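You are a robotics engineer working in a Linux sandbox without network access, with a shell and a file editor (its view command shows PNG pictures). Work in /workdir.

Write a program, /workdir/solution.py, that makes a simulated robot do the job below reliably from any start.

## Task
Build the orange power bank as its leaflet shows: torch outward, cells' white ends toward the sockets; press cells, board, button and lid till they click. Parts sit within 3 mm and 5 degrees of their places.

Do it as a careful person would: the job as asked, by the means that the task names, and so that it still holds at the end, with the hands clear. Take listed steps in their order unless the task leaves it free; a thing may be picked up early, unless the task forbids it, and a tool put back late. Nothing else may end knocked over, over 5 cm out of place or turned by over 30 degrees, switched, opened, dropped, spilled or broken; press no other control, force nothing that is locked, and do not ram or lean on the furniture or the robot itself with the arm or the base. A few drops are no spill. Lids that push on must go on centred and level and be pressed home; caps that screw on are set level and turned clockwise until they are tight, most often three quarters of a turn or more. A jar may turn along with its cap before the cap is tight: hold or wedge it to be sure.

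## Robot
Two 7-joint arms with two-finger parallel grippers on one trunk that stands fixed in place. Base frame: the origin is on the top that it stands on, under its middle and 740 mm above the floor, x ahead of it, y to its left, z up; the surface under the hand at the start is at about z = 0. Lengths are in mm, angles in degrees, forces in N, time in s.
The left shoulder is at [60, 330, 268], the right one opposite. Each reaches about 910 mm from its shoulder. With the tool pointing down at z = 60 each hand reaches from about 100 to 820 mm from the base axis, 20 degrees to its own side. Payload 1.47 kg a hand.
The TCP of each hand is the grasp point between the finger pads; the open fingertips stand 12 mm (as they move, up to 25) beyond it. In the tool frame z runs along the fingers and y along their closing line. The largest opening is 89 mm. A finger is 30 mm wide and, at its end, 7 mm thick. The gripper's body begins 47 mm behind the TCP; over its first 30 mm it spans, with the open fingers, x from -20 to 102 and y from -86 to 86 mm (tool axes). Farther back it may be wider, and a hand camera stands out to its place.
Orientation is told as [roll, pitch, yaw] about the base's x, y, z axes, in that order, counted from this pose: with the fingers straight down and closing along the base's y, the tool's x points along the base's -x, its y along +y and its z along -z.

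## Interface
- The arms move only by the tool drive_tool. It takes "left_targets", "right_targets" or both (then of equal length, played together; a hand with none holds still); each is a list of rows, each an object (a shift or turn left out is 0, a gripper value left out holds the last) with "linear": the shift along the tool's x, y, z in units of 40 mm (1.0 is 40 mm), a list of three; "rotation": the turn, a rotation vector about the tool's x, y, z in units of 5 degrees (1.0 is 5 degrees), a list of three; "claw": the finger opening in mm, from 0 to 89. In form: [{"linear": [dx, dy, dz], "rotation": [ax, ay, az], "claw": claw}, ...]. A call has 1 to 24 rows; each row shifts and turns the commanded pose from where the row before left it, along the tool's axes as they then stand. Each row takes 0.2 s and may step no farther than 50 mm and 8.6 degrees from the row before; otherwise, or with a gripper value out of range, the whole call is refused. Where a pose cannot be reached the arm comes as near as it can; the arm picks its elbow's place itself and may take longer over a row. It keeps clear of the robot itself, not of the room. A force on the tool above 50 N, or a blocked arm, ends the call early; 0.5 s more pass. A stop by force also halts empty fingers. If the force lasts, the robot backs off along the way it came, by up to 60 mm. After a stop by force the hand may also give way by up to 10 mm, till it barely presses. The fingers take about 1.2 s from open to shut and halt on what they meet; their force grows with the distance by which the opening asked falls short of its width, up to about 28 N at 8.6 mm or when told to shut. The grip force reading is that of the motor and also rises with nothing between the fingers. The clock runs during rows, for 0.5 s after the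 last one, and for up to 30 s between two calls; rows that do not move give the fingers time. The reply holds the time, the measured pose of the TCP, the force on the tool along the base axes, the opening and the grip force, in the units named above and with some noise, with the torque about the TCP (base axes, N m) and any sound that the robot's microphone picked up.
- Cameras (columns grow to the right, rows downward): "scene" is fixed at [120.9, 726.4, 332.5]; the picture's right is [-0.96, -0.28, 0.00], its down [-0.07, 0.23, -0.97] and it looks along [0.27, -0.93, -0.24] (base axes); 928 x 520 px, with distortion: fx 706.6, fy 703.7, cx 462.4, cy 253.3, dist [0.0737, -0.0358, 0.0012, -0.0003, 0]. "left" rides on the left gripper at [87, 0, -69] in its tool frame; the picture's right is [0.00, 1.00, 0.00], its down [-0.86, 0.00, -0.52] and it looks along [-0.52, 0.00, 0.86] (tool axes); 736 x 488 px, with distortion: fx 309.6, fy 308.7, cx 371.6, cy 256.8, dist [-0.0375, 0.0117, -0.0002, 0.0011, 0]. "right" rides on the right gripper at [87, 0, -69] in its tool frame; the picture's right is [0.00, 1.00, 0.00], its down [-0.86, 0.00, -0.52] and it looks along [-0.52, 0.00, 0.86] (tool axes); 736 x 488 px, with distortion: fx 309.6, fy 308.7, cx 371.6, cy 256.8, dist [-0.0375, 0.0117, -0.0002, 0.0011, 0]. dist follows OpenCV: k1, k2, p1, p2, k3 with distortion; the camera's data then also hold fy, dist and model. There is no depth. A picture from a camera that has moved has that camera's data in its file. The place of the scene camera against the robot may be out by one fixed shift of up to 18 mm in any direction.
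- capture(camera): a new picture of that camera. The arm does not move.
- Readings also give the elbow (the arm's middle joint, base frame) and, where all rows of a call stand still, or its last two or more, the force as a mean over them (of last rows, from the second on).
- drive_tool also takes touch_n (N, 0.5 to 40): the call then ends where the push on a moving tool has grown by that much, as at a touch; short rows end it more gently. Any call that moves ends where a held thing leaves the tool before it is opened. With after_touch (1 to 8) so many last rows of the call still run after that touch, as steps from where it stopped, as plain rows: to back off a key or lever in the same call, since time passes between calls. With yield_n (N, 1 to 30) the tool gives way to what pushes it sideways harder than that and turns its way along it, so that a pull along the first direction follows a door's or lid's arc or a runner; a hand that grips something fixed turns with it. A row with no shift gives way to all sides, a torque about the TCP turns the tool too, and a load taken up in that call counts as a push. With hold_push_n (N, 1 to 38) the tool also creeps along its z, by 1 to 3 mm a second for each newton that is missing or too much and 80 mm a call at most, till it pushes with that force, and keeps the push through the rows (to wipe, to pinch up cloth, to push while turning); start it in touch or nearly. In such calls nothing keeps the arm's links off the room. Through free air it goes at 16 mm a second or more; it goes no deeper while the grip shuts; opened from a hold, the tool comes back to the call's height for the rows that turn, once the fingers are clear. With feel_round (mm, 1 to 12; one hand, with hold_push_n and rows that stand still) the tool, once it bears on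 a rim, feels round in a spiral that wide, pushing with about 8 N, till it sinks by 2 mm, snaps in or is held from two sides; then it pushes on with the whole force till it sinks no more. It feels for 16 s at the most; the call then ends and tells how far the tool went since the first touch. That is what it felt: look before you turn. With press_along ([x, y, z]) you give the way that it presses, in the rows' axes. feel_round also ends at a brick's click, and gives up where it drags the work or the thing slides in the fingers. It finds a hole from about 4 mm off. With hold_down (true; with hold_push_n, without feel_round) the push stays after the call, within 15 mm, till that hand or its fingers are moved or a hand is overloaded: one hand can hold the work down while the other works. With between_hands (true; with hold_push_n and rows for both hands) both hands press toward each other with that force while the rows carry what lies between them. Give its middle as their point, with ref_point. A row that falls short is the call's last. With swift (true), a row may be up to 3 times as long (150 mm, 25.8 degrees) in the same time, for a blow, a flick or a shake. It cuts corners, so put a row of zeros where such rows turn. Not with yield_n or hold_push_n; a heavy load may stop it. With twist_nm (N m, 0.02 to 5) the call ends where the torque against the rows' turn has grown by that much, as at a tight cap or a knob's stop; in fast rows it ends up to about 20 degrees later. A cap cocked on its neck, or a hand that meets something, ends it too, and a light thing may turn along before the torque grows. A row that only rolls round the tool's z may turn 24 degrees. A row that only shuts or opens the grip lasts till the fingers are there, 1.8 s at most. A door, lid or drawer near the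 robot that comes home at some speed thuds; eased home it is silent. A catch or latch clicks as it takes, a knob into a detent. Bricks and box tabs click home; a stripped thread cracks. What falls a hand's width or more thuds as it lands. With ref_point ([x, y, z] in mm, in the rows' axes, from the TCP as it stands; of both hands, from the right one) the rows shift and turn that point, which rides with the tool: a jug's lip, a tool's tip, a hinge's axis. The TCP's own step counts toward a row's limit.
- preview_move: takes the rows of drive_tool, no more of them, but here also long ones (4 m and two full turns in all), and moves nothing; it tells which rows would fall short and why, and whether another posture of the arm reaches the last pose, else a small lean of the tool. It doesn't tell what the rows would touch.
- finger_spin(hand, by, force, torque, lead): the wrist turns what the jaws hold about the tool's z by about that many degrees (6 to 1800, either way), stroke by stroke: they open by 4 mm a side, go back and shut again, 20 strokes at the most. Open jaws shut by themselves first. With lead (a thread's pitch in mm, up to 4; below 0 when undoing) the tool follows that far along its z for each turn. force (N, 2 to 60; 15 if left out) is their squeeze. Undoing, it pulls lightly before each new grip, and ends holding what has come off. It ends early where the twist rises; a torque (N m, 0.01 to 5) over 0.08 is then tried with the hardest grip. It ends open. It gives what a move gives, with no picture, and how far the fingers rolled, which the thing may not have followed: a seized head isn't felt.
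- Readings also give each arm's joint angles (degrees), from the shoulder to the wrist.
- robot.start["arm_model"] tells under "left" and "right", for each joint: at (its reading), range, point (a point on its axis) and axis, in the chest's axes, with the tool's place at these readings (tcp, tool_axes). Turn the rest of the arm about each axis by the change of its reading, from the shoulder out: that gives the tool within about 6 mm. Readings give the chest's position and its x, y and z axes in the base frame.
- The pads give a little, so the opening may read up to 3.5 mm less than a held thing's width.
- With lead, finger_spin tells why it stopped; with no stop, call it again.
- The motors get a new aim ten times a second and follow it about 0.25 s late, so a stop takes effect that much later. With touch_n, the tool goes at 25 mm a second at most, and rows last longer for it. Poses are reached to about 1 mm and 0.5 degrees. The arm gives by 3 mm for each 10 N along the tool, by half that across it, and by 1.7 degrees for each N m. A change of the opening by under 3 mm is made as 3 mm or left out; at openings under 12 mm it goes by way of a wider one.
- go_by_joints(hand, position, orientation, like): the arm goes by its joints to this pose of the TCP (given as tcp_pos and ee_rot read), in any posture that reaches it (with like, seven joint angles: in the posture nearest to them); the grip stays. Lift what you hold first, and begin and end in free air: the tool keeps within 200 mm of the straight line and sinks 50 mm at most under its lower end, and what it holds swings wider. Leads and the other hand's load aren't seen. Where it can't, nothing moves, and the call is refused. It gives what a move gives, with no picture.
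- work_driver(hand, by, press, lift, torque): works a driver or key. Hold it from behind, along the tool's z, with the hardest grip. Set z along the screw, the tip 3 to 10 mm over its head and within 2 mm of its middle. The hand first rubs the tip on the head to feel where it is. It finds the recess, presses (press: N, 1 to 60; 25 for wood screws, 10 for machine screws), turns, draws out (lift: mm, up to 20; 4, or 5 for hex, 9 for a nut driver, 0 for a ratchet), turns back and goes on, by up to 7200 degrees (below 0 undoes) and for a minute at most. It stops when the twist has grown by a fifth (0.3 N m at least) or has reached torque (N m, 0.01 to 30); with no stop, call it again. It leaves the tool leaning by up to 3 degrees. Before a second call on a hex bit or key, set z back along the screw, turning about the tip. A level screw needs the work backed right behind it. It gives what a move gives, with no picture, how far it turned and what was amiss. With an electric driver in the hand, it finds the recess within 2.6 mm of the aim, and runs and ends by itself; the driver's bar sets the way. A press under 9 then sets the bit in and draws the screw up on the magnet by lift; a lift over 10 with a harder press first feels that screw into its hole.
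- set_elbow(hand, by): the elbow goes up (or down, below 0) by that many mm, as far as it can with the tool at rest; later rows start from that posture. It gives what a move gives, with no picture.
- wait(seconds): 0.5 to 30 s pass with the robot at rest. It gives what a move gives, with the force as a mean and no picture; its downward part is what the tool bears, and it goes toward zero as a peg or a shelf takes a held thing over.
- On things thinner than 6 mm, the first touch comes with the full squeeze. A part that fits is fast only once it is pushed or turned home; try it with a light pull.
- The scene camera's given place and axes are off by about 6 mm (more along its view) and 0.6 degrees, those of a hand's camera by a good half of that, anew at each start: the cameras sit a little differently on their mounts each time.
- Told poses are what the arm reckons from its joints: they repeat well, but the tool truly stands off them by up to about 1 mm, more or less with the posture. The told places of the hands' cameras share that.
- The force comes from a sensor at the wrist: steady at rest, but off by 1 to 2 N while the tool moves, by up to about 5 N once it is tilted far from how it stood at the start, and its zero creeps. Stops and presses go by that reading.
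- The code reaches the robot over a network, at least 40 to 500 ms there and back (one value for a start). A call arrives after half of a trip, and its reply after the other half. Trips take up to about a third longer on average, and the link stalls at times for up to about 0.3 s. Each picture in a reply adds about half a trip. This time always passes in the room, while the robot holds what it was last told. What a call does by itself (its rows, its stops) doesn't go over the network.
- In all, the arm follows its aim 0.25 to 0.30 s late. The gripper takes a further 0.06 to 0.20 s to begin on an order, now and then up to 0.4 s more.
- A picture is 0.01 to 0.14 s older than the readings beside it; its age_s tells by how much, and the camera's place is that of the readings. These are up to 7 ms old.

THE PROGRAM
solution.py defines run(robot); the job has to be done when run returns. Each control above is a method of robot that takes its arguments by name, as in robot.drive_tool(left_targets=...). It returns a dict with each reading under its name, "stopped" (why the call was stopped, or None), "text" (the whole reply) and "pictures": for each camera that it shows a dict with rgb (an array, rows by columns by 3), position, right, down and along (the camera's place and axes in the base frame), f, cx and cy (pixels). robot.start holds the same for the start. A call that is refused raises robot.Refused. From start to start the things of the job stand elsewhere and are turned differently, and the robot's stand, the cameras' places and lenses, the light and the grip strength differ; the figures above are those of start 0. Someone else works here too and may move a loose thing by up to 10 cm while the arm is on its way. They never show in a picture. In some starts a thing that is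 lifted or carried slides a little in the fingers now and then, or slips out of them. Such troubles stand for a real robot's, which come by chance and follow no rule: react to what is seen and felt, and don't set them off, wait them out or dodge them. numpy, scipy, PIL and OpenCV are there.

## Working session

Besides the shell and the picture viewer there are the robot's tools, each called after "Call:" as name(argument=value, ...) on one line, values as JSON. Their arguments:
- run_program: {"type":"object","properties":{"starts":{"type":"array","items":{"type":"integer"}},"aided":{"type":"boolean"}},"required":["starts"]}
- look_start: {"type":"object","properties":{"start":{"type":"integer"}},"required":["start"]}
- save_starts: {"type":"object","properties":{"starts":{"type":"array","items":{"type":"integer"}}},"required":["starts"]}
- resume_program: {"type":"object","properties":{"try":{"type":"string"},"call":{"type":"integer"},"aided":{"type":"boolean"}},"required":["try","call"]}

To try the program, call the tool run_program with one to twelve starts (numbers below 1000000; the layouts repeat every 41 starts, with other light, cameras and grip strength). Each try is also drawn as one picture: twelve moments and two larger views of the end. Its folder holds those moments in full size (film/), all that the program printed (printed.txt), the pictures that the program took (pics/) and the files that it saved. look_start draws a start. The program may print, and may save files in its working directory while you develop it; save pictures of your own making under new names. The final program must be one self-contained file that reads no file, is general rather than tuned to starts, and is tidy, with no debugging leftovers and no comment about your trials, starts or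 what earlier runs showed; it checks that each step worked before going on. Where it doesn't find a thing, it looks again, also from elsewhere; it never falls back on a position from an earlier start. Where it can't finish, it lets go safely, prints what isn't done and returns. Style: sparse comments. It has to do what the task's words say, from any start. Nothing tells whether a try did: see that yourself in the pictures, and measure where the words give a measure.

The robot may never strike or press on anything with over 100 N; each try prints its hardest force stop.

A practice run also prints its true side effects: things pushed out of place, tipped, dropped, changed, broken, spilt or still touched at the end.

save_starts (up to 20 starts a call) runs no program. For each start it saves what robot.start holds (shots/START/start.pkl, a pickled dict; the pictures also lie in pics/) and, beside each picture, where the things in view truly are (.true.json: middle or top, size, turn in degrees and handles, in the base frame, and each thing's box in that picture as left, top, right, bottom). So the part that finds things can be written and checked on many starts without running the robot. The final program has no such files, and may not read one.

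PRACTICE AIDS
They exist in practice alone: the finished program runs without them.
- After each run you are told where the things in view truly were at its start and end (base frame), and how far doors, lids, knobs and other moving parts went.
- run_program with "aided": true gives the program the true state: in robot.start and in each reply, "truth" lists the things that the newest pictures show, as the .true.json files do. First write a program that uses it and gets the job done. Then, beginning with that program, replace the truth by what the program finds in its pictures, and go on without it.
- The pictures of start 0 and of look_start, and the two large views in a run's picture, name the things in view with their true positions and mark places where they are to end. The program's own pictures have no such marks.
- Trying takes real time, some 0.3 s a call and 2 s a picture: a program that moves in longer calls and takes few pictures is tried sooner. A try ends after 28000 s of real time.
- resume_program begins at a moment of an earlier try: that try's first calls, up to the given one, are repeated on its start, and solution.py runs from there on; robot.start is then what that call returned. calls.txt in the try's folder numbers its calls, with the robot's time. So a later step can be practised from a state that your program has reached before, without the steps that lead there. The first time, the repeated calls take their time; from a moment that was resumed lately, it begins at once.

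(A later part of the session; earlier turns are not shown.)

```bash
cd /workdir; cat src/b_arms.py src/e_find.py
```

```text
# ---------------------------------------------------------------- moving

def other(hand):
    return HANDS[hand == "left"]


class Arms:
    """Moves one hand at a time and keeps the newest readings."""

    def __init__(self, robot):
        self.robot, self.room = robot, None
        self.state = robot.start
        self.rng = np.random.default_rng(0)
        self.aim = {hand: self.pose(hand) for hand in HANDS}
        self.trail = {hand: collections.deque(maxlen=40) for hand in HANDS}
        self.load = None
        self.clicks = 0

    def pose(self, hand):
        rot = Rotation.from_euler("xyz", self.state[hand + "_ee_rot"], degrees=True).as_matrix()
        return frame(self.state[hand + "_tcp_pos"], rot @ TOOL_DOWN)

    def joints(self, hand):
        return np.array(self.state[hand + "_joint angles"], float)

    def width(self, hand):
        return self.state[hand + "_width"]

    def force(self, hand):
        return np.array(self.state[hand + "_ft_force"], float)

    def bulk(self, hand):
        return finger_balls(self.width(hand)) + (self.load.balls() if self.load and self.load.hand == hand else [])

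    def read(self, reply):
        self.state = reply
        self.clicks += sum(line.count("snap") + line.count("click") for line in reply["text"].splitlines() if "heard" in line)
        if self.load and self.load.gone(self.width(self.load.hand), reply[self.load.hand + "_grasp_force"]):
            load, self.load = self.load, None
            self.aim[load.hand] = self.pose(load.hand)
            raise Slipped(load.thing.part, self.aim[load.hand] @ load.offset)

    def drive(self, hand, rows, **options):
        """Plays rows; returns why they were stopped, if they were."""
        for i in range(0, len(rows), 24):
            self.read(self.robot.drive_tool(**{hand + "_targets": rows[i:i + 24]}, **options))
            if self.state["stopped"]:
                self.aim[hand] = self.pose(hand)
                break
            for row in rows[i:i + 24]:
                self.aim[hand] = self.aim[hand] @ twist(np.r_[40 * np.array(row.get("linear", (0, 0, 0))),
                                                              5 * np.array(row.get("rotation", (0, 0, 0)))])
        return self.state["stopped"]

    def rows(self, start, goal, stride):
        shift = goal[:3, 3] - start[:3, 3]
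        turn = untwist(inv(start) @ goal)[3:]
        count = max(1, int(np.ceil(max(norm(shift) / stride, norm(turn) / 6))))
        axes = [start[:3, :3] @ twist(np.r_[0, 0, 0, turn * i / count])[:3, :3] for i in range(count)]
        return [{"linear": (shift @ R / count / 40).tolist(), "rotation": (turn / count / 5).tolist()} for R in axes]

    def line(self, hand, goal, stride=15.0, rest=0, **options):
        start = self.aim[hand]
        stopped = self.drive(hand, self.rows(start, goal, stride) + [{}] * rest, **options)
        if stopped and "row's line" in self.state["text"]:
            way = unit(goal[:3, 3] - start[:3, 3])
            self.aim[hand] = frame(way * (way @ (self.pose(hand) - start)[:3, 3])) @ start
        return stopped

    def open_line(self, hand, *goals):
        """Whether the arm can go straight to these poses in turn, clear of the room and of the robot."""
        Q, rows = self.joints(hand), []
        for start, goal in zip((self.aim[hand],) + goals, goals):
            step = untwist(inv(start) @ goal)
            for part in (0.34, 0.67, 1.0):
                Q, ok = follow(hand, Q, start @ twist(part * step))
                if not ok[0] or self.room.clearance(hand, Q, self.joints(other(hand)), self.bulk(hand))[0] < 2:
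                    return False
            rows += self.rows(start, goal, 15.0)
        return "short" not in self.robot.preview_move(**{hand + "_targets": rows[:24]})["text"]

    def stray(self, hand, goal):
        """How far the tool stands beside a goal, along the tool's x and y."""
        return (((self.pose(hand) - goal)[:3, 3] * [1, 1, 0]) @ goal[:3, :3])[:2]

    def rise(self, hand):
        """Lifts a low hand straight up into free air."""
        lack = 45 - lowest(hand, self.joints(hand), self.bulk(hand))[0]
        if lack > 12:
            self.line(hand, raised(self.aim[hand], lack), 6)

    def claw(self, hand, opening):
        if abs(self.width(hand) - opening) > 1.5:
            self.drive(hand, [{"claw": float(opening)}, {}, {}])

    def off(self, hand, q):
        """How far the forearm and the hand stand from where these joint angles would put them."""
        centres, _, links = body(hand, [self.joints(hand), q])
        return norm(centres[0] - centres[1])[links > 2].max()

    def travel(self, hand, goal):
        """Goes to a set of joint angles through free air."""
        barred, trail = [], self.trail[hand]
        for _ in range(6):
            if self.off(hand, goal) < 4:
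                return
            way = find_way(self.room, hand, self.joints(hand), goal, self.joints(other(hand)), self.bulk(hand), self.rng, trail, barred)
            if not way:
                break
            for q in way:
                if all(norm((q - known) * JOINT_WEIGHT) > 3 for known in trail):
                    trail.append(q)
            for a, b in zip(way, way[1:]):
                if not all(self.by_joints(hand, q) for q in in_stretches(hand, a, b)):
                    barred.append((a, b))
                    break
            else:
                return
        raise Barred("no clear way for the %s arm" % hand)

    def glide(self, hand, goal):
        """Goes to a nearby pose by the joints, since rows may swing the elbow. Tells whether it could."""
        Q, ok = follow(hand, self.joints(hand), goal)
        way = np.linspace(self.joints(hand), Q[0], 7)
        heights = lowest(hand, way, self.bulk(hand))
        return (ok[0] and Q[0, 3] > 20 and heights.min() > heights[0] - 6
                and self.room.clearance(hand, way[1:], self.joints(other(hand)), self.bulk(hand)).min() > 2
                and self.by_joints(hand, Q[0], 0))

    def by_joints(self, hand, q, splits=3):
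        T = tool_at(hand, q)
        angles = Rotation.from_matrix(T[:3, :3] @ TOOL_DOWN).as_euler("xyz", degrees=True)
        try:
            self.read(self.robot.go_by_joints(hand=hand, position=T[:3, 3].tolist(), orientation=angles.tolist(), like=q.tolist()))
        except self.robot.Refused:
            return splits > 0 and all(self.by_joints(hand, p, splits - 1) for p in ((self.joints(hand) + q) / 2, q))
        self.aim[hand] = self.pose(hand) if self.state["stopped"] else T
        return not self.state["stopped"] and (np.abs(self.joints(hand) - q).max() < 15 or self.off(hand, q) < 15)




# ---------------------------------------------------------------- finding

def level_grid(z, x, y, step):
    return np.stack(np.meshgrid(np.arange(*x, step), np.arange(*y, step), [z], indexing="ij"), -1)[:, :, 0]


def beneath(thing, points, margin):
    """Whether points lie straight over or under a thing, grown by the margin."""
    points = apply(inv(thing.pose), np.asarray(points) * [1, 1, 0] - 20 * UP)
    return thing.shape.hides(1e5 * thing.pose[2, :3], points, margin)


def contrast(a, b, paint):
    return ramp(norm(a - b) / (np.minimum(a, b).mean(-1) + 40), *((0.05, 0.14) if paint == "foam" else (0.12, 0.3)))


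def on_plane(shot, z, x, y, step):
    """Points of a level grid and the colours seen there."""
    points = level_grid(z, x, y, step)
    seen = shot.shows(points.reshape(-1, 3)).reshape(points.shape[:2])
    return points, shot.colours(shot.pixels(points)) * seen[..., None]


def evenly_lit(shot):
    """A copy of the picture, scaled by how bright the mat shows in it."""
    shot, colours = copy.copy(shot), shot.rgb[::4, ::4]
    mat = colours[likeness(colours, "mat") > 0.8]
    if len(mat) > 300:
        shot.rgb = shot.rgb * np.float32(90 / np.median(mat.mean(1)))
    return shot


def mat_corner(shots):
    """The far right corner of the work mat."""
    mat = 0
    for shot in shots:
        points, colours = on_plane(shot, 0, (100, 640), (-1000, 100), 3)
        mat = np.maximum(mat, likeness(colours, "mat"))
    labels, _ = ndimage.label(ndimage.binary_opening(mat > 0.5, iterations=2))
    found = points[(labels > 0) & (np.bincount(labels.ravel())[labels] > 600)]
    if not len(found):
        raise Missing("the work mat is not to be seen")
    return np.percentile(found[:, 0], 99.5), np.percentile(found[:, 1], 0.3)


PATCHES = {
    "shell": [("orange", (-84, 84, 12), (-17, 17, 3), 7)],
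    "lid": [("orange", (-84, 40, 8), (-17, 17, 3), 15), ("black", (60.5, 65.5, 2), (-2.5, 2.5, 2), 15)],
    "torch plate": [("chalk", (0, 0, 1), (-16, 16, 4), z) for z in (14, 18)],
    "contact plate": [("blue", (0, 0, 1), (-16, 16, 4), z) for z in (14, 18)],
    "socket plate": [("soot", (0, 0, 1), (-16, 16, 4), z) for z in (14, 18)],
    "cell": [("green", (-27, 16, 6), (-4, 4, 2), 3), ("white", (25, 29, 2), (-4, 4, 2), 3)],
    "board": [("red", (-13, -3, 2), (-16, -7, 2), 1.5), ("red", (-3, -3, 1), (-16, 16, 4), 1.5), ("grey", (4, 11, 2), (-9, 9, 2), 8)],
    "button": [("yellow", (-3, 3, 2), (-3, 3, 2), z) for z in (4, 11)],
    "pad": [("foam", (-26, 26, 4), (-14, 14, 3), 3)],
    "lying torch plate": [("chalk", (-7, 7, 3), (s * 9, s * 17, 2), 2.5) for s in SIDES] + [("yellow", (1.5, 4.5, 2), (-1.5, 1.5, 2), 2.5)],
    "prone torch plate": [("chalk", (-7, 7, 3), (-17, 17, 7), 2.5)],
    "lying contact plate": [("blue", (-8, -5, 2), (-17, 17, 5), 2.5), ("blue", (-1, 7, 3), (-3, 3, 2), 2.5)],
    "lying socket plate": [("soot", (x, x, 1), (-17, 17, 5), 2.5) for x in (-8, -5, 7.5)],
    "prone board": [("red", (-11, 13, 5), (-16, 16, 5), 8.2)],
    "lying button": [("yellow", (-4, 4, 3), (-3, 3, 2), 8)],
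    "cell rest": [("white", (-22, 22, 3), (-65, 65, 5), 4)],
    "pad rest": [("grey", (-28, 28, 4), (-45, 45, 6), 8)],
}


class Pattern:
    """What a thing, with others on it, shows from above: painted spots, and spots astride its outline."""

    def __init__(self, things):
        self.spots, self.paints = np.zeros((0, 3)), np.zeros(0, str)
        for thing in things:
            bare = ~beneath(thing, self.spots, 1.0)
            rows = [(paint, (x, y, z)) for paint, xs, ys, z in PATCHES[thing.kind] for x in np.linspace(*xs) for y in np.linspace(*ys)]
            self.spots = np.vstack([self.spots[bare], apply(thing.pose, [p for _, p in rows])])
            self.paints = np.r_[self.paints[bare], [paint for paint, _ in rows]]
        counts = np.array([np.sum(self.paints == paint) for paint in self.paints])
        self.weights = counts ** -0.6 / np.sum(counts ** -0.6)
        self.paint = PATCHES[things[0].kind][0][0]
        corners = apply(things[0].pose, things[0].shape.corners)
        low, high = corners.min(0), corners.max(0)
        self.half, middle = (high - low)[:2] / 2, (high + low)[:2] / 2
        ways = [(u, s) for s in SIDES for u in (-0.7, -0.25, 0.25, 0.7)]
        ways = np.array(ways + [way[::-1] for way in ways])
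        outward = np.where(np.abs(ways) == 1, ways, 0)
        edge = middle + ways * self.half
        self.top = np.median(self.spots[self.paints == self.paint, 2])
        self.hub_paint = self.paints[np.argmin(norm(self.spots[:, :2] - middle))]
        self.hub_top = np.median(self.spots[self.paints == self.hub_paint, 2])
        self.rim = np.vstack([np.c_[edge + outward * out, np.full(len(edge), z)]
                              for out, z in ((-np.minimum(3, self.half), self.top), (4, high[2]), (4, low[2]))])

    def painted(self, colours):
        """How well each spot's colour goes with its paint."""
        out = np.zeros(colours.shape[:-1])
        for paint in set(self.paints):
            out[..., self.paints == paint] = likeness(colours[..., self.paints == paint, :], paint)
        return out

    def match(self, shots, pose):
        points = apply(pose, self.spots)
        weights = np.array([self.weights * shot.shows(points) for shot in shots])
        painted = self.painted(np.array([shot.colours(shot.pixels(points)[None])[0] for shot in shots]))
        return (weights * painted).sum() / (weights.sum() + 0.03)


def lens_glow(shots, pose):
    """How yellow the torch plate's outer face shows where its lens belongs."""
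    spots = apply(pose, [(-1.6, y, z) for y in (-2, 2) for z in (12, 15)])
    colours = [shot.colours(shot.pixels(spots)[None])[0].mean(0) for shot in shots if apply(inv(pose), shot.camera[:3, 3])[0] < -20]
    return max([((r + g) / 2 - b) / (r + g + b + 30) for r, g, b in colours], default=0.05)


class Chart:
    """Pictures from well above the table, searched for the things of the job."""

    def __init__(self, shots, room):
        self.shots, self.room = [evenly_lit(shot) for shot in shots], room
        self.x, self.y = (30, room.front + 25), (room.mat_right - 70, room.mat_right + 700)
        self.open, self.grounds = [], []
        for shot in self.shots:
            self.open.append(ndimage.binary_erosion(on_plane(shot, 10, self.x, self.y, 5)[1].any(2), iterations=2, border_value=1))
            small = cv2.resize(np.minimum(shot.rgb, 255).astype(np.uint8), None, fx=0.25, fy=0.25, interpolation=cv2.INTER_AREA)
            self.grounds.append(cv2.resize(cv2.medianBlur(small, 41), tuple(shot.size.tolist())).astype(np.float32))

    def views(self, points):
        """For each picture: the points' colours, the ground's colours there, and how much they count."""
        i, j = (np.clip(np.rint((points[..., k] - span[0]) / 5), 0, self.open[0].shape[k] - 1).astype(int) for k, span in enumerate((self.x, self.y)))
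        for shot, clear, ground in zip(self.shots, self.open, self.grounds):
            uv = shot.pixels(points).astype(np.float32)
            yield shot.colours(uv), sample(ground, uv), clear[i, j] * (350 / norm(points - shot.camera[:3, 3])) ** 4

    def shade(self, pose):
        points = apply(pose, level_grid(0, (-18, 19), (-3, 4), 3))
        sums = np.sum([((colours.mean(-1) * weight).sum(), weight.sum()) for colours, _, weight in self.views(points)], 0)
        return sums[0] / (sums[1] + 1e-3)

    def gap(self):
        """The middle of the largest patch of the table that no picture shows well, if there is one."""
        points = level_grid(10, (70, self.room.front), self.room.mat_right + np.array([-20, 640]), 10)
        blank = sum(weight for _, _, weight in self.views(points)) < 0.25
        for thing in FIXTURES:
            blank &= norm(points[..., :2] - thing.pose[:2, 3]) > 110
        depth = ndimage.distance_transform_edt(blank)
        return points[np.unravel_index(np.argmax(depth), depth.shape)][:2] if depth.max() > 2 else None

    def seeds(self, pattern, step):
        points = level_grid(pattern.hub_top, self.x, self.y, step)
        votes, total = 0, 1e-3
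        for colours, ground, weight in self.views(points):
            votes = votes + weight * likeness(colours, pattern.hub_paint) * contrast(colours, ground, pattern.hub_paint)
            total = total + weight
        near = ndimage.binary_dilation(votes / total > 0.45, iterations=1 + int(0.5 * pattern.half.min() / step))
        return points[near]

    def scores(self, pattern, places):
        """How well a pattern goes with the pictures at each (x, y, yaw)."""
        n = len(pattern.spots)
        points = np.vstack([pattern.spots, pattern.rim]) @ np.swapaxes(turn_about(2, places[:, 2]), 1, 2) + (places * [1, 1, 0])[:, None]
        sums = np.zeros((4, len(places)))
        for colours, _, weight in self.views(points.astype(np.float32)):
            painted = pattern.painted(colours[:, :n])
            inner, *outer = np.split(colours[:, n:], 3, 1)
            edged = np.maximum(*(contrast(inner, o, pattern.paint) for o in outer)) * np.maximum(likeness(inner, pattern.paint), 0.5)
            w, v = weight[:, :n] * pattern.weights, np.min(np.split(weight[:, n:], 3, 1), 0) / edged.shape[1]
            sums += [(w * painted).sum(1), w.sum(1), (v * edged).sum(1), v.sum(1)]
        return sums[0] / (sums[1] + 0.03) * sums[2] / (sums[3] + 0.03)

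    def candidates(self, pattern, count, others, supports=None, near=None):
        """The best few poses for a pattern, apart from each other and from other things, with their scores."""
        def remoteness(places):
            return 0 if near is None else np.minimum(norm(places[:, :2] - near), 250) / 1200

        step = np.clip(pattern.half.min() / 3.5, 2, 6)
        turn = min(45, np.degrees(2 * step / pattern.half.max()))
        seeds = self.seeds(pattern, step)
        for thing in others:
            seeds = seeds[~beneath(thing, seeds, 0.5 * pattern.half.min() + 2)]
        if supports:
            seeds = seeds[np.any([beneath(thing, seeds, pattern.half.max()) for thing in supports], 0)]
        places = np.array([(x, y, yaw) for x, y, _ in seeds for yaw in np.arange(0, 360, turn)]).reshape(-1, 3)
        scores = np.concatenate([self.scores(pattern, places[i:i + 4000]) for i in range(0, len(places), 4000)] + [[]]) - remoteness(places)
        nearby = np.array(list(itertools.product((0, -1, 1, -2, 2), repeat=3))) * [step, step, turn] / 4
        found = []
        while len(found) < count and len(scores) and scores.max() > 0.2:
            tries = places[np.argmax(scores)] + nearby
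            finer = self.scores(pattern, tries) - remoteness(tries)
            x, y, yaw = tries[np.argmax(finer)]
            found.append((finer.max(), flat(x, y, 0, yaw)))
            inside = np.abs(apply(inv(found[-1][1]), places * [1, 1, 0])[:, :2])
            scores[(inside < pattern.half + max(0.7 * pattern.half.min(), 6)).all(1)] = 0
        return found

    def measure(self, kind, guess, cover=(), doubt=3):
        sigma = (doubt, doubt, 0.25 if kind == "cell" else 0.1, 0.02, 0.02, {"button": 0.02, "cell": 4}.get(kind, doubt))
        blinds = [Thing(thing.kind, guess @ thing.pose) for thing in cover]
        return fit([(shot.among(blinds), SHAPES[kind]) for shot in self.shots], guess, sigma)

    def find(self, kind, stance, others, count=1, cover=(), least=0.42):
        """Up to so many things of a kind that stand in this way; cover gives parts that stand on or by it."""
        pattern = Pattern([Thing(kind, stance)] + [Thing(thing.kind, stance @ thing.pose) for thing in cover])
        found = []
        for score, place in self.candidates(pattern, count + 1, others) if count else ():
            guesses = [place @ stance @ turn for turn in [np.eye(4)] + MISTAKES.get(kind, [])]
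            pose, share = max((self.measure(kind, guess, cover) for guess in guesses), key=lambda f: f[1])
            self.note("find", kind, score, share, pose)
            if min(score, share) > least:
                found.append((score + share, Thing(kind, pose)))
        return [thing for _, thing in sorted(found, key=lambda f: -f[0])[:count]]

    def confirm(self, kind, guess):
        """The thing, if it is about there."""
        pose, share = self.measure(kind, guess)
        score = self.scores(Pattern([Thing(kind, flat(0, 0, pose[2, 3]))]), np.array([[*pose[:2, 3], yaw_of(pose)]]))[0]
        self.note("confirm", kind, score, share, pose)
        return [Thing(kind, pose)] if score > 0.3 and share > 0.35 else []

    def follow(self, thing):
        """The pose of a rest that may have been pushed a little."""
        cover = RESTING_PADS if thing.kind == "pad rest" else ()
        fits = [self.measure(thing.kind, thing.pose, cover)]
        if fits[0][1] < 0.6:
            fits += [self.measure(thing.kind, thing.pose @ flat(x, y), cover, 6) for x, y in itertools.product((0, -14, 14, -28, 28), repeat=2)]
        pose, share = max(fits, key=lambda f: f[1])
        self.note("confirm", thing.kind, fits[0][1], share, pose)
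        return pose if share > 0.6 else thing.pose

    def settle(self, thing, others):
        """Fits a guessed thing to the pictures and tells how well it suits them."""
        views = [(shot, thing.shape) for shot in self.shots]
        for shift in (3, 1.5):
            thing.pose, share = fit(views, thing.pose, thing.play(shift, shift if thing.stray else 0.3, 1.3 * shift))
        pattern = Pattern([Thing(thing.kind, np.eye(4))])
        free = np.all([t.shape.distance(apply(inv(t.pose) @ thing.pose, pattern.spots)) > -0.5 for t in others], 0)
        return share * pattern.match(self.shots, thing.pose) * free.mean()

    def hunt(self, part, last, things, wrong, slots, least):
        """A part that may lie anyhow, also on other things, or be at one of these slots; wrong are (thing, doubt) for earlier finds."""
        def rated(thing, bonus=0.0):
            merit = self.settle(thing, things)
            doubt = sum(weight for t, weight in wrong if t.kind == thing.kind and norm((thing.pose - t.pose)[:2, 3]) < 8)
            doubt += 0.2 * (thing.pose[0, 3] > self.room.front) + norm((thing.pose - last)[:2, 3]) / 2500
            self.note("hunt", thing.kind, bonus, merit, thing.pose)
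            return [(merit + bonus - doubt, merit, thing)] * int(merit > least)

        guesses, alike = [], FIXTURES + [thing for thing in things if thing.part == part]
        for kind in [part] + [kind for kind in FALLEN if FALLEN[kind].part == part and kind in PATCHES]:
            stances = [(z, flat(0, 0, z + RESTING.get(kind, 0))) for z in ((0, 4, 12) if kind in SLOTS else (0, 6, 12, 20))]
            for z, stance in stances + [(0, ON_END)] * (kind in SLOTS):
                found = self.candidates(Pattern([Thing(kind, stance)]), 3, alike if z else FIXTURES + things, things if z > 4 else None, last[:2, 3])
                for score, place in found:
                    turned = kind in SLOTS and place[:2, 0] @ last[:2, 0] < 0
                    guesses.append((score, Thing(kind, place @ flat(0, 0, 0, 180 * turned) @ stance, kind not in SLOTS or z > 4)))
        found = [f for pose in slots for y in (-4, 4) for f in rated(Thing(part, pose @ flat(0, y), part not in SLOTS), 0.12)]
        found += [f for _, thing in sorted(guesses, key=lambda guess: -guess[0])[:12] for f in rated(thing)]
        for _, merit, thing in sorted(found, key=lambda f: -f[0])[:1]:
            if merit < 0.7 and thing.kind not in SLOTS:
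                found += [f for pose in leanings(thing) for f in rated(Thing(thing.kind, pose, True), -0.04)]
        return [Thing(thing.kind, thing.pose, True) for _, _, thing in sorted(found, key=lambda f: -f[0])[:1]]


def leanings(thing):
    """Poses in which a thing leans steeply, with its top about where it is now."""
    top = np.array([0, 0, thing.shape.corners[:, 2].max()])
    for axis, side in itertools.product((0,) if thing.kind == "lid" else (1,) if thing.part in ("cell", "button") else (0, 1), SIDES):
        pose = flat(*apply(thing.pose, top), yaw_of(thing.pose)) @ frame(rot=turn_about(axis, 28 * side)) @ frame(-top)
        yield raised(pose, max(0, -apply(pose, thing.shape.corners)[:, 2].min()))


def find_as_laid_out(chart, fitted, wanted, rests):
    """The shell and the loose parts among those wanted. Brings the rests, kept by their kind, up to date."""
    shells = chart.find("shell", flat(0, 0), FIXTURES, cover=fitted, least=0.6 - 0.025 * len(fitted))
    loose = chart.find("lid", flat(0, 0), FIXTURES + shells, wanted["lid"], least=0.5)

    def taken(*kinds):
        return FIXTURES + shells + loose + [rests[kind] for kind in kinds if kind in rests]

    rests.update((thing.kind, thing) for thing in chart.find("cell rest", flat(0, 0), taken(), least=0.7))
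    loose += chart.find("cell", flat(0, 0, CELL_RADIUS + 1), taken(), wanted["cell"])
    plates = [kind for kind in RACK if wanted[kind]]
    for kind in [kind for kind in ("contact plate", "socket plate") if kind in plates][:1]:
        beside = [Thing(k, inv(RACK[kind]) @ RACK[k]) for k in plates if k != kind]
        for plate in chart.find(kind, flat(0, 0, 4), taken(), cover=beside):
            turned = not beside and "plate rest" in rests and rests["plate rest"].pose[:2, 0] @ plate.pose[:2, 0] < 0
            rests["plate rest"] = Thing("plate rest", plate.pose @ flat(0, 0, 0, 180 * turned) @ inv(RACK[kind]))
    for kind in plates if "plate rest" in rests else ():
        loose += chart.confirm(kind, rests["plate rest"].pose @ RACK[kind])
    for board in chart.find("board", flat(0, 0, 13), taken("plate rest"), wanted["board"]):
        rests["board rest"] = Thing("board rest", board.pose @ flat(-0.8, 0, -13))
        loose.append(board)
    loose += chart.find("button", flat(0, 0), taken("plate rest"), wanted["button"])
    for rest in chart.find("pad rest", flat(0, 0), taken("plate rest", "cell rest", "board rest"), min(wanted["pad"], 1), RESTING_PADS, 0.52):
        rests["pad rest"] = rest
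        for pad in (rest.pose @ pad.pose for pad in RESTING_PADS):
            if chart.shade(raised(pad, 3)) < 0.89 * chart.shade(raised(rest.pose, 3)):
                loose.append(Thing("pad", chart.measure("pad", pad)[0]))
    return shells, loose
```

```bash
cd /workdir; cat src/a_kin.py
```

```text
import collections
import contextlib
import copy
import functools
import heapq
import itertools

import cv2
import numpy as np
from scipy import ndimage
from scipy.spatial.transform import Rotation

HANDS = ("left", "right")
UP = np.array([0.0, 0.0, 1.0])
TOOL_DOWN = np.diag([-1.0, 1.0, -1.0])


class Trouble(Exception):
    """A step did not work out."""


class Barred(Trouble):
    """The arm cannot get there in the way that was planned."""


class Missing(Trouble):
    """Things are not where they were last seen."""


class Stuck(Trouble):
    """The part does not go in as it is held."""


class Slipped(Trouble):
    """What the hand held has left it."""

    def __init__(self, part, pose):
        super().__init__("the %s slipped out of the fingers" % part)
        self.part, self.pose = part, pose


# ---------------------------------------------------------------- geometry

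def turn_about(axis, degrees):
    a = np.radians(degrees)
    i, j = (axis + 1) % 3, (axis + 2) % 3
    out = np.zeros(np.shape(a) + (3, 3))
    out[..., axis, axis] = 1
    out[..., i, i] = out[..., j, j] = np.cos(a)
    out[..., j, i] = np.sin(a)
    out[..., i, j] = -np.sin(a)
    return out


def frame(pos=(0, 0, 0), rot=None):
    out = np.eye(4)
    out[:3, 3] = pos
    if rot is not None:
        out[:3, :3] = rot
    return out


def flat(x, y, z=0.0, yaw=0.0):
    return frame((x, y, z), turn_about(2, yaw))


def down(x, y, z, yaw=0.0):
    return frame((x, y, z), turn_about(2, yaw) @ TOOL_DOWN)


def twist(v):
    return frame(v[:3], Rotation.from_rotvec(v[3:], degrees=True).as_matrix())


def untwist(T):
    return np.r_[T[:3, 3], Rotation.from_matrix(T[:3, :3]).as_rotvec(degrees=True)]


def inv(T):
    return frame(-T[:3, :3].T @ T[:3, 3], T[:3, :3].T)


def apply(T, points):
    return np.asarray(points, float) @ T[:3, :3].T + T[:3, 3]


def raised(T, dz):
    return frame((0, 0, dz)) @ T


def yaw_of(T):
    return np.degrees(np.arctan2(T[1, 0], T[0, 0]))


def tilt_of(T):
    return np.degrees(np.arccos(np.clip(T[2, 2], -1, 1)))


def wrap(degrees, period=360.0):
    return (degrees + period / 2) % period - period / 2


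def norm(v):
    return np.linalg.norm(v, axis=-1)


def unit(v):
    return v / (norm(v)[..., None] + 1e-12)


# ---------------------------------------------------------------- arm model

LIMITS = np.array([[-175, 175], [-116, 118], [-175, 175], [-3, 181], [-175, 175], [-95, 178], [-175, 175]], float)
SHOULDER = {"left": np.array([60.0, 330, 268]), "right": np.array([60.0, -330, 268])}
SIGNS = {"left": np.array([-1.0, 1, -1, 1, -1, 1, -1]), "right": np.ones(7)}
UPPER, FORE, WRIST = np.array([52.5, 0, 293]), np.array([-77.5, 0, 342.5]), np.array([-76, 0, 246.8])
FLANGE = np.diag([-1.0, -1.0, 1.0])
JOINT_WEIGHT = np.array([1.0, 1.0, 0.7, 0.7, 0.5, 0.5, 0.25])
PARKED = {"left": np.array([-25.0, -15, 0, 115, 0, 80, -100]), "right": np.array([85.0, 14, -90, 48, 0, 100, -90])}

# Capsules (link, end, end, radius) of the right arm; the left one is its mirror image.
CAPSULES = [
    (0, (0, 0, -240), (0, 0, -130), 60), (0, (0, 0, -100), (0, 0, -90), 54), (1, (0, 0, -60), (0, 0, -5), 46), (1, (0, -5, 0), (0, 80, 0), 47),
    (2, (0, 82, 0), (0, 82, 110), 46), (2, (0, 60, 112), (0, 0, 112), 47), (2, (0, 0, 140), (0, 0, 170), 44),
    (3, (0, 0, 190), (30, 15, 260), 42), (3, (52, 15, 293), (52, -85, 293), 45),
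    (4, (0, -85, 0), (-77, -85, 70), 43), (4, (-77, -60, 70), (-77, 0, 70), 42), (4, (-77, 0, 100), (-77, 0, 170), 40),
    (5, (0, 0, -150), (0, -55, -80), 36), (5, (0, -62, -50), (0, -62, 0), 36),
    (6, (0, -40, 0), (0, 15, 0), 38), (6, (-25, 0, 5), (-76, 0, -5), 41), (6, (-76, 0, 20), (-76, 0, 90), 40),
    (7, (0, -22, -125), (0, -22, -85), 35), (7, (0, 22, -125), (0, 22, -85), 35), (7, (0, -48, -75), (0, 48, -75), 22),
    (7, (87, 0, -72), (87, 0, -72), 21), (7, (40, 0, -112), (70, 0, -88), 10), (7, (-42, 0, -115), (-42, 0, -115), 24)]


def _balls():
    rows = []
    for link, a, b, radius in CAPSULES:
        count = 1 + int(np.ceil(norm(np.subtract(b, a)) / 32))
        rows += [(link, *p, radius) for p in np.linspace(a, b, count)]
    return np.array(rows)


BALLS = _balls()


def forward(hand, q):
    """Each link's rotation and origin; the last are the tool's."""
    a = np.asarray(q, float) * SIGNS[hand]
    rots = [np.broadcast_to(np.eye(3), a.shape[:-1] + (3, 3))]
    for i in range(7):
        rots.append(rots[-1] @ turn_about(1 if i % 2 else 2, a[..., i]))
    rots[7] = rots[7] @ FLANGE
    shoulder = np.broadcast_to(SHOULDER[hand], a.shape[:-1] + (3,))
    elbow = shoulder + rots[3] @ UPPER
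    wrist = elbow + rots[4] @ FORE
    return rots, [shoulder] * 4 + [elbow, wrist, wrist, wrist + rots[6] @ WRIST]


def tool_at(hand, q):
    rots, origins = forward(hand, q)
    return frame(origins[7], rots[7])


def postures(hand, T, step=2.0):
    """All joint sets that give the tool pose T, sampled along the last joint."""
    a7 = np.arange(-172, 172.1, step)
    R6 = T[:3, :3] @ FLANGE @ turn_about(2, -a7)
    reach = T[:3, 3] - R6 @ WRIST - SHOULDER[hand]
    c = (norm(reach) ** 2 - UPPER @ UPPER - FORE @ FORE) / (2 * norm(UPPER) * norm(FORE))
    ok = np.abs(c) < 1
    a7, R6, n = a7[ok], R6[ok], unit(reach[ok])
    a4 = np.degrees(np.arccos(c[ok]) + np.arctan2(UPPER[0], UPPER[2]) - np.arctan2(FORE[0], FORE[2]))
    bend = turn_about(1, a4)
    v = unit(UPPER + bend @ FORE)
    y = np.broadcast_to([0, 1.0, 0], v.shape)
    w = np.cross(v, y)
    k = (R6[:, :, 1] * n).sum(1)
    e1 = R6[:, :, 1] - k[:, None] * n
    cos = -(bend[:, :, 2] * v).sum(1) * k / ((bend[:, :, 2] * w).sum(1) * (norm(e1) + 1e-9))
    e1 = unit(e1)
    found = []
    for side in (1, -1):
        swivel = cos[:, None] * e1 + side * np.sqrt(np.clip(1 - cos ** 2, 0, 1))[:, None] * np.cross(n, e1)
        R3 = np.stack([n, np.cross(swivel, n), swivel], 2) @ np.stack([v, y, w], 1)
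        M = np.swapaxes(R3 @ bend, 1, 2) @ R6
        a5, a6 = np.degrees([np.arctan2(-M[:, 0, 1], M[:, 1, 1]), np.arctan2(-M[:, 2, 0], M[:, 2, 2])])
        for s in (1, -1):
            a1, a2, a3 = np.degrees([np.arctan2(s * R3[:, 1, 2], s * R3[:, 0, 2]), s * np.arccos(np.clip(R3[:, 2, 2], -1, 1)),
                                     np.arctan2(s * R3[:, 2, 1], -s * R3[:, 2, 0])])
            found.append(np.stack([a1, a2, a3, a4, a5, a6, a7], 1)[np.abs(cos) < 1] * SIGNS[hand])
    Q = np.vstack(found)
    return Q[((Q > LIMITS[:, 0] + 2) & (Q < LIMITS[:, 1] - 2)).all(1)]


def follow(hand, Q, T):
    """Joint sets after the least joint motion from Q to the tool pose T, and whether each got there."""
    Q = np.array(Q, float, ndmin=2)
    for _ in range(12):
        rots, origins = forward(hand, Q)
        miss = np.c_[T[:3, 3] - origins[7],
                     200 * Rotation.from_matrix(T[:3, :3] @ np.swapaxes(rots[7], 1, 2)).as_rotvec()]
        if norm(miss).max() < 0.05:
            break
        axes = np.stack([rots[i + 1][:, :, 1 if i % 2 else 2] * SIGNS[hand][i] for i in range(7)], 1)
        levers = origins[7][:, None] - np.stack(origins[1:], 1)
        J = np.concatenate([np.cross(axes, levers), 200 * axes], 2)
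        stride = miss * np.minimum(1, 50 / (norm(miss) + 1e-9))[:, None]
        Q += np.degrees(J @ np.linalg.solve(np.swapaxes(J, 1, 2) @ J + 25 * np.eye(6), stride[..., None]))[..., 0]
    return Q, (norm(miss) < 1) & ((Q > LIMITS[:, 0] + 1.5) & (Q < LIMITS[:, 1] - 1.5)).all(1)


def body(hand, Q, extra=()):
    """Centres of the arm's balls, their radii and links; extra balls (x, y, z, r) ride on the tool."""
    rots, origins = forward(hand, np.array(Q, float, ndmin=2))
    balls = BALLS * [1, 1, 1 if hand == "right" else -1, 1, 1]
    if len(extra):
        balls = np.vstack([balls, np.c_[np.full(len(extra), 7), extra]])
    links = balls[:, 0].astype(int)
    centres = np.concatenate([origins[i][:, None] + balls[links == i, 1:4] @ np.swapaxes(rots[i], 1, 2)
                              for i in range(8)], 1)
    return centres, balls[:, 4], links


def finger_balls(opening):
    half = opening / 2
    balls = ((0, half + 22, -55, 20), (0, half + 10, -25, 17), (0, half + 4, -2, 12), (-9, half + 2, 17, 7), (9, half + 2, 17, 7))
    return [(x, s * y, z, r) for s in (-1, 1) for x, y, z, r in balls]


def gaps(a, ra, b, rb):
    square = (a ** 2).sum(-1)[..., :, None] + (b ** 2).sum(-1)[..., None, :] - 2 * a @ np.swapaxes(b, -1, -2)
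    return np.sqrt(np.maximum(square, 0)) - ra[:, None] - rb


class Room:
    """The bench as the arms have to mind it, placed by the far right corner of the work mat."""

    MAST = np.array([(0, 0, z, 20 + z / 60) for z in range(120, 900, 30)] + [(0, 0, 25, 52), (0, 0, 62, 42), (0, 0, 900, 100)]
                    + [(x, y, 97, 15) for x in range(-100, 60, 26) for y in (-13, 13)], float)

    def __init__(self, corner):
        self.front, self.mat_right = corner
        self.wall = self.mat_right - 73
        self.left = self.mat_right + 690

    def clearance(self, hand, Q, other_q, extra=()):
        P, radii, links = body(hand, Q, extra)
        x, y, z = P[..., 0], P[..., 1], P[..., 2]
        leaflet = np.maximum(0.87 * (self.front + 14 - x) + 0.49 * z, z - 268)
        neighbours = np.maximum(self.left - y, z - 70)
        room = np.minimum.reduce([y - self.wall, leaflet, self.front + 230 - x, neighbours]) - radii - 14 * (links < 7)
        arm = (links > 1) & (np.arange(len(links)) < len(BALLS))
        worst = np.minimum(room[:, links > 1].min(1), (z - radii - 12 * (links < 7))[:, arm].min(1) - 10)
        other = HANDS[hand == "left"]
        fixed, fixed_radii = self.MAST[:, :3], self.MAST[:, 3]
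        if other_q is not None:
            O, other_radii, _ = body(other, other_q, finger_balls(89))
            fixed, fixed_radii = np.vstack([fixed, O[0]]), np.r_[fixed_radii, other_radii]
        moving = links > 1
        radii = radii + 7 * (links < 7) * moving
        worst = np.minimum(worst, gaps(P[:, moving], radii[moving], fixed, fixed_radii).min((1, 2)) - 2)
        near, far = links < 3, links > 4
        worst = np.minimum(worst, gaps(P[:, far], radii[far], P[:, near], radii[near]).min((1, 2)) - 3)
        near, far = (links == 3) | (links == 4), links == 7
        return np.minimum(worst, gaps(P[:, far], radii[far], P[:, near], radii[near]).min((1, 2)) + 7)


def strain(Q):
    """How awkward postures are: near limits, near singular, wrist turned over, elbow low or shoulder turned backward."""
    edge = np.minimum(Q - LIMITS[:, 0], LIMITS[:, 1] - Q)
    return (2 * np.clip(14 - edge, 0, None).sum(-1) + 2 * np.clip(30 - np.abs(Q[..., 5]), 0, None)
            + 2 * np.clip(45 - Q[..., 3], 0, None) + 0.25 * np.abs(Q[..., 4]) + 0.05 * np.abs(Q[..., 2])
            + 0.5 * np.clip(np.abs(Q[..., 1]) - 60, 0, None) + np.clip(-90 - Q[..., 0], 0, None))


def choose_posture(room, hand, poses, other_q, extra=(), near=None, step=2.0):
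    """Best (cost, joint sets) for a chain of poses, the later ones reached by straight rows."""
    Q = postures(hand, poses[0], step)
    if not len(Q):
        return np.inf, None
    chain, cost, alive = [], np.zeros(len(Q)), np.ones(len(Q), bool)
    if near is not None:
        cost += 0.12 * norm((Q - near) * JOINT_WEIGHT)
    for T in poses:
        if chain:
            Q, alive = follow(hand, Q, T)
        gap = room.clearance(hand, Q, other_q, extra)
        cost = cost + (strain(Q) + 0.06 * np.clip(45 - gap, 0, None) ** 2) / len(poses)
        alive &= (gap > 5) & (Q[:, 3] > 39)
        if not alive.any():
            return np.inf, None
        chain, cost, Q = [c[alive] for c in chain + [Q]], cost[alive], Q[alive]
    best = np.argmin(cost)
    return cost[best], [c[best] for c in chain]


def lowest(hand, Q, extra):
    centres, radii, links = body(hand, Q, extra)
    return (centres[..., 2] - radii)[:, links == 7].min(1)


def shortest_way(nodes, surcharge):
    """The cheapest chain from the first node to the second; a stretch is priced only when its turn comes."""
    N = np.array(nodes)
    length = norm((N[:, None] - N) * JOINT_WEIGHT) + 12
    done, heap, checks = {}, [(0.0, 0.0, 0, None, True)], 0
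    while heap and 1 not in done and checks < 1500:
        _, cost, i, parent, checked = heapq.heappop(heap)
        if i in done:
            continue
        if not checked:
            checks += 1
            cost += surcharge(N[parent], N[i])
            if np.isfinite(cost):
                heapq.heappush(heap, (cost + 1.5 * length[i, 1] * (i != 1), cost, i, parent, True))
            continue
        done[i] = parent
        for j in range(len(N)):
            if j not in done:
                total = cost + length[i, j]
                heapq.heappush(heap, (total + 1.5 * length[j, 1] * (j != 1), total, j, i, False))
    way, i = [], 1 if 1 in done else None
    while i is not None:
        way.append(N[i])
        i = done[i]
    return way[::-1]


def find_way(room, hand, start, goal, other_q, extra, rng, trail, barred):
    """Joint sets from start to goal, with clear joint-straight stretches between them. The trail is where the arm has been."""
    def clearance(Q):
        return room.clearance(hand, Q, other_q, extra)

    def search(nodes, tight):
        """Less room than usual will do near the tight joint sets."""
        def surcharge(a, b):
            Q = np.linspace(a, b, 3 + int(norm((b - a) * JOINT_WEIGHT) / 2))
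            if any(norm(a - p) < 3 and norm(b - q) < 3 for p, q in barred) or lowest(hand, Q, extra).min() < floor:
                return np.inf
            need = np.minimum(16, (tight_gaps - 2 + 0.25 * norm((Q[:, None] - tight) * JOINT_WEIGHT)).min(1))
            if (clearance(Q[::6]) < need[::6]).any() or (clearance(Q) < need).any():
                return np.inf
            rots, origins = forward(hand, Q)
            return 150 * max(0, rots[7][:, 2, 2].max() + 0.9) + max(0, -origins[7][:, 0].min())

        tight_gaps = clearance(tight)
        return shortest_way(nodes, surcharge)

    def scatter(spread):
        lifted = [follow(hand, q, raised(tool_at(hand, q), part * spread)) for q in ends for part in (0.5, 2, 4)]
        mix = rng.uniform(0, 1, (1500, 7)) * 0.4 + rng.uniform(-0.1, 0.7, (1500, 1))
        Q = np.clip(start + mix * (goal - start) + rng.normal(0, spread * 0.5, (1500, 7)), LIMITS[:, 0] + 4, LIMITS[:, 1] - 4)
        rots, origins = forward(hand, Q)
        ok = (origins[7][:, 2] > 100) & (origins[7][:, 2] < 750) & (origins[7][:, 0] > -420)
        Q = Q[ok][np.argsort(rots[7][ok, 2, 2] + rng.uniform(0, spread / 100, ok.sum()))][:300]
        return [q[0] for q, reached in lifted if reached[0]] + list(Q[clearance(Q) > 25][:70])

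    ends = [start, goal]
    floor = min(34, lowest(hand, ends, extra).min() - 3)
    nodes, way = ends, search(ends, ends)
    for spread in (25, 45, 70, 100):
        if not way:
            nodes = nodes + scatter(spread)
            way = search(nodes, ends)
        if not way and spread == 25:
            known = ends + [q for q in trail if clearance(q)[0] > 4]
            way = search(known, known)
    return way


def in_stretches(hand, a, b):
    """Splits a joint-straight move until the tool keeps near a straight line, and tilts little, in each piece."""
    rots, origins = forward(hand, np.linspace(a, b, 13))
    path, axes = origins[7], rots[7][:, :, 2]
    stray = norm(path - np.linspace(path[0], path[-1], 13)).max()
    if stray < 120 and path[:, 2].min() > min(path[0, 2], path[-1, 2]) - 25 and (axes @ axes[0]).min() > 0.8:
        return [b]
    return in_stretches(hand, a, (a + b) / 2) + in_stretches(hand, (a + b) / 2, b)
```

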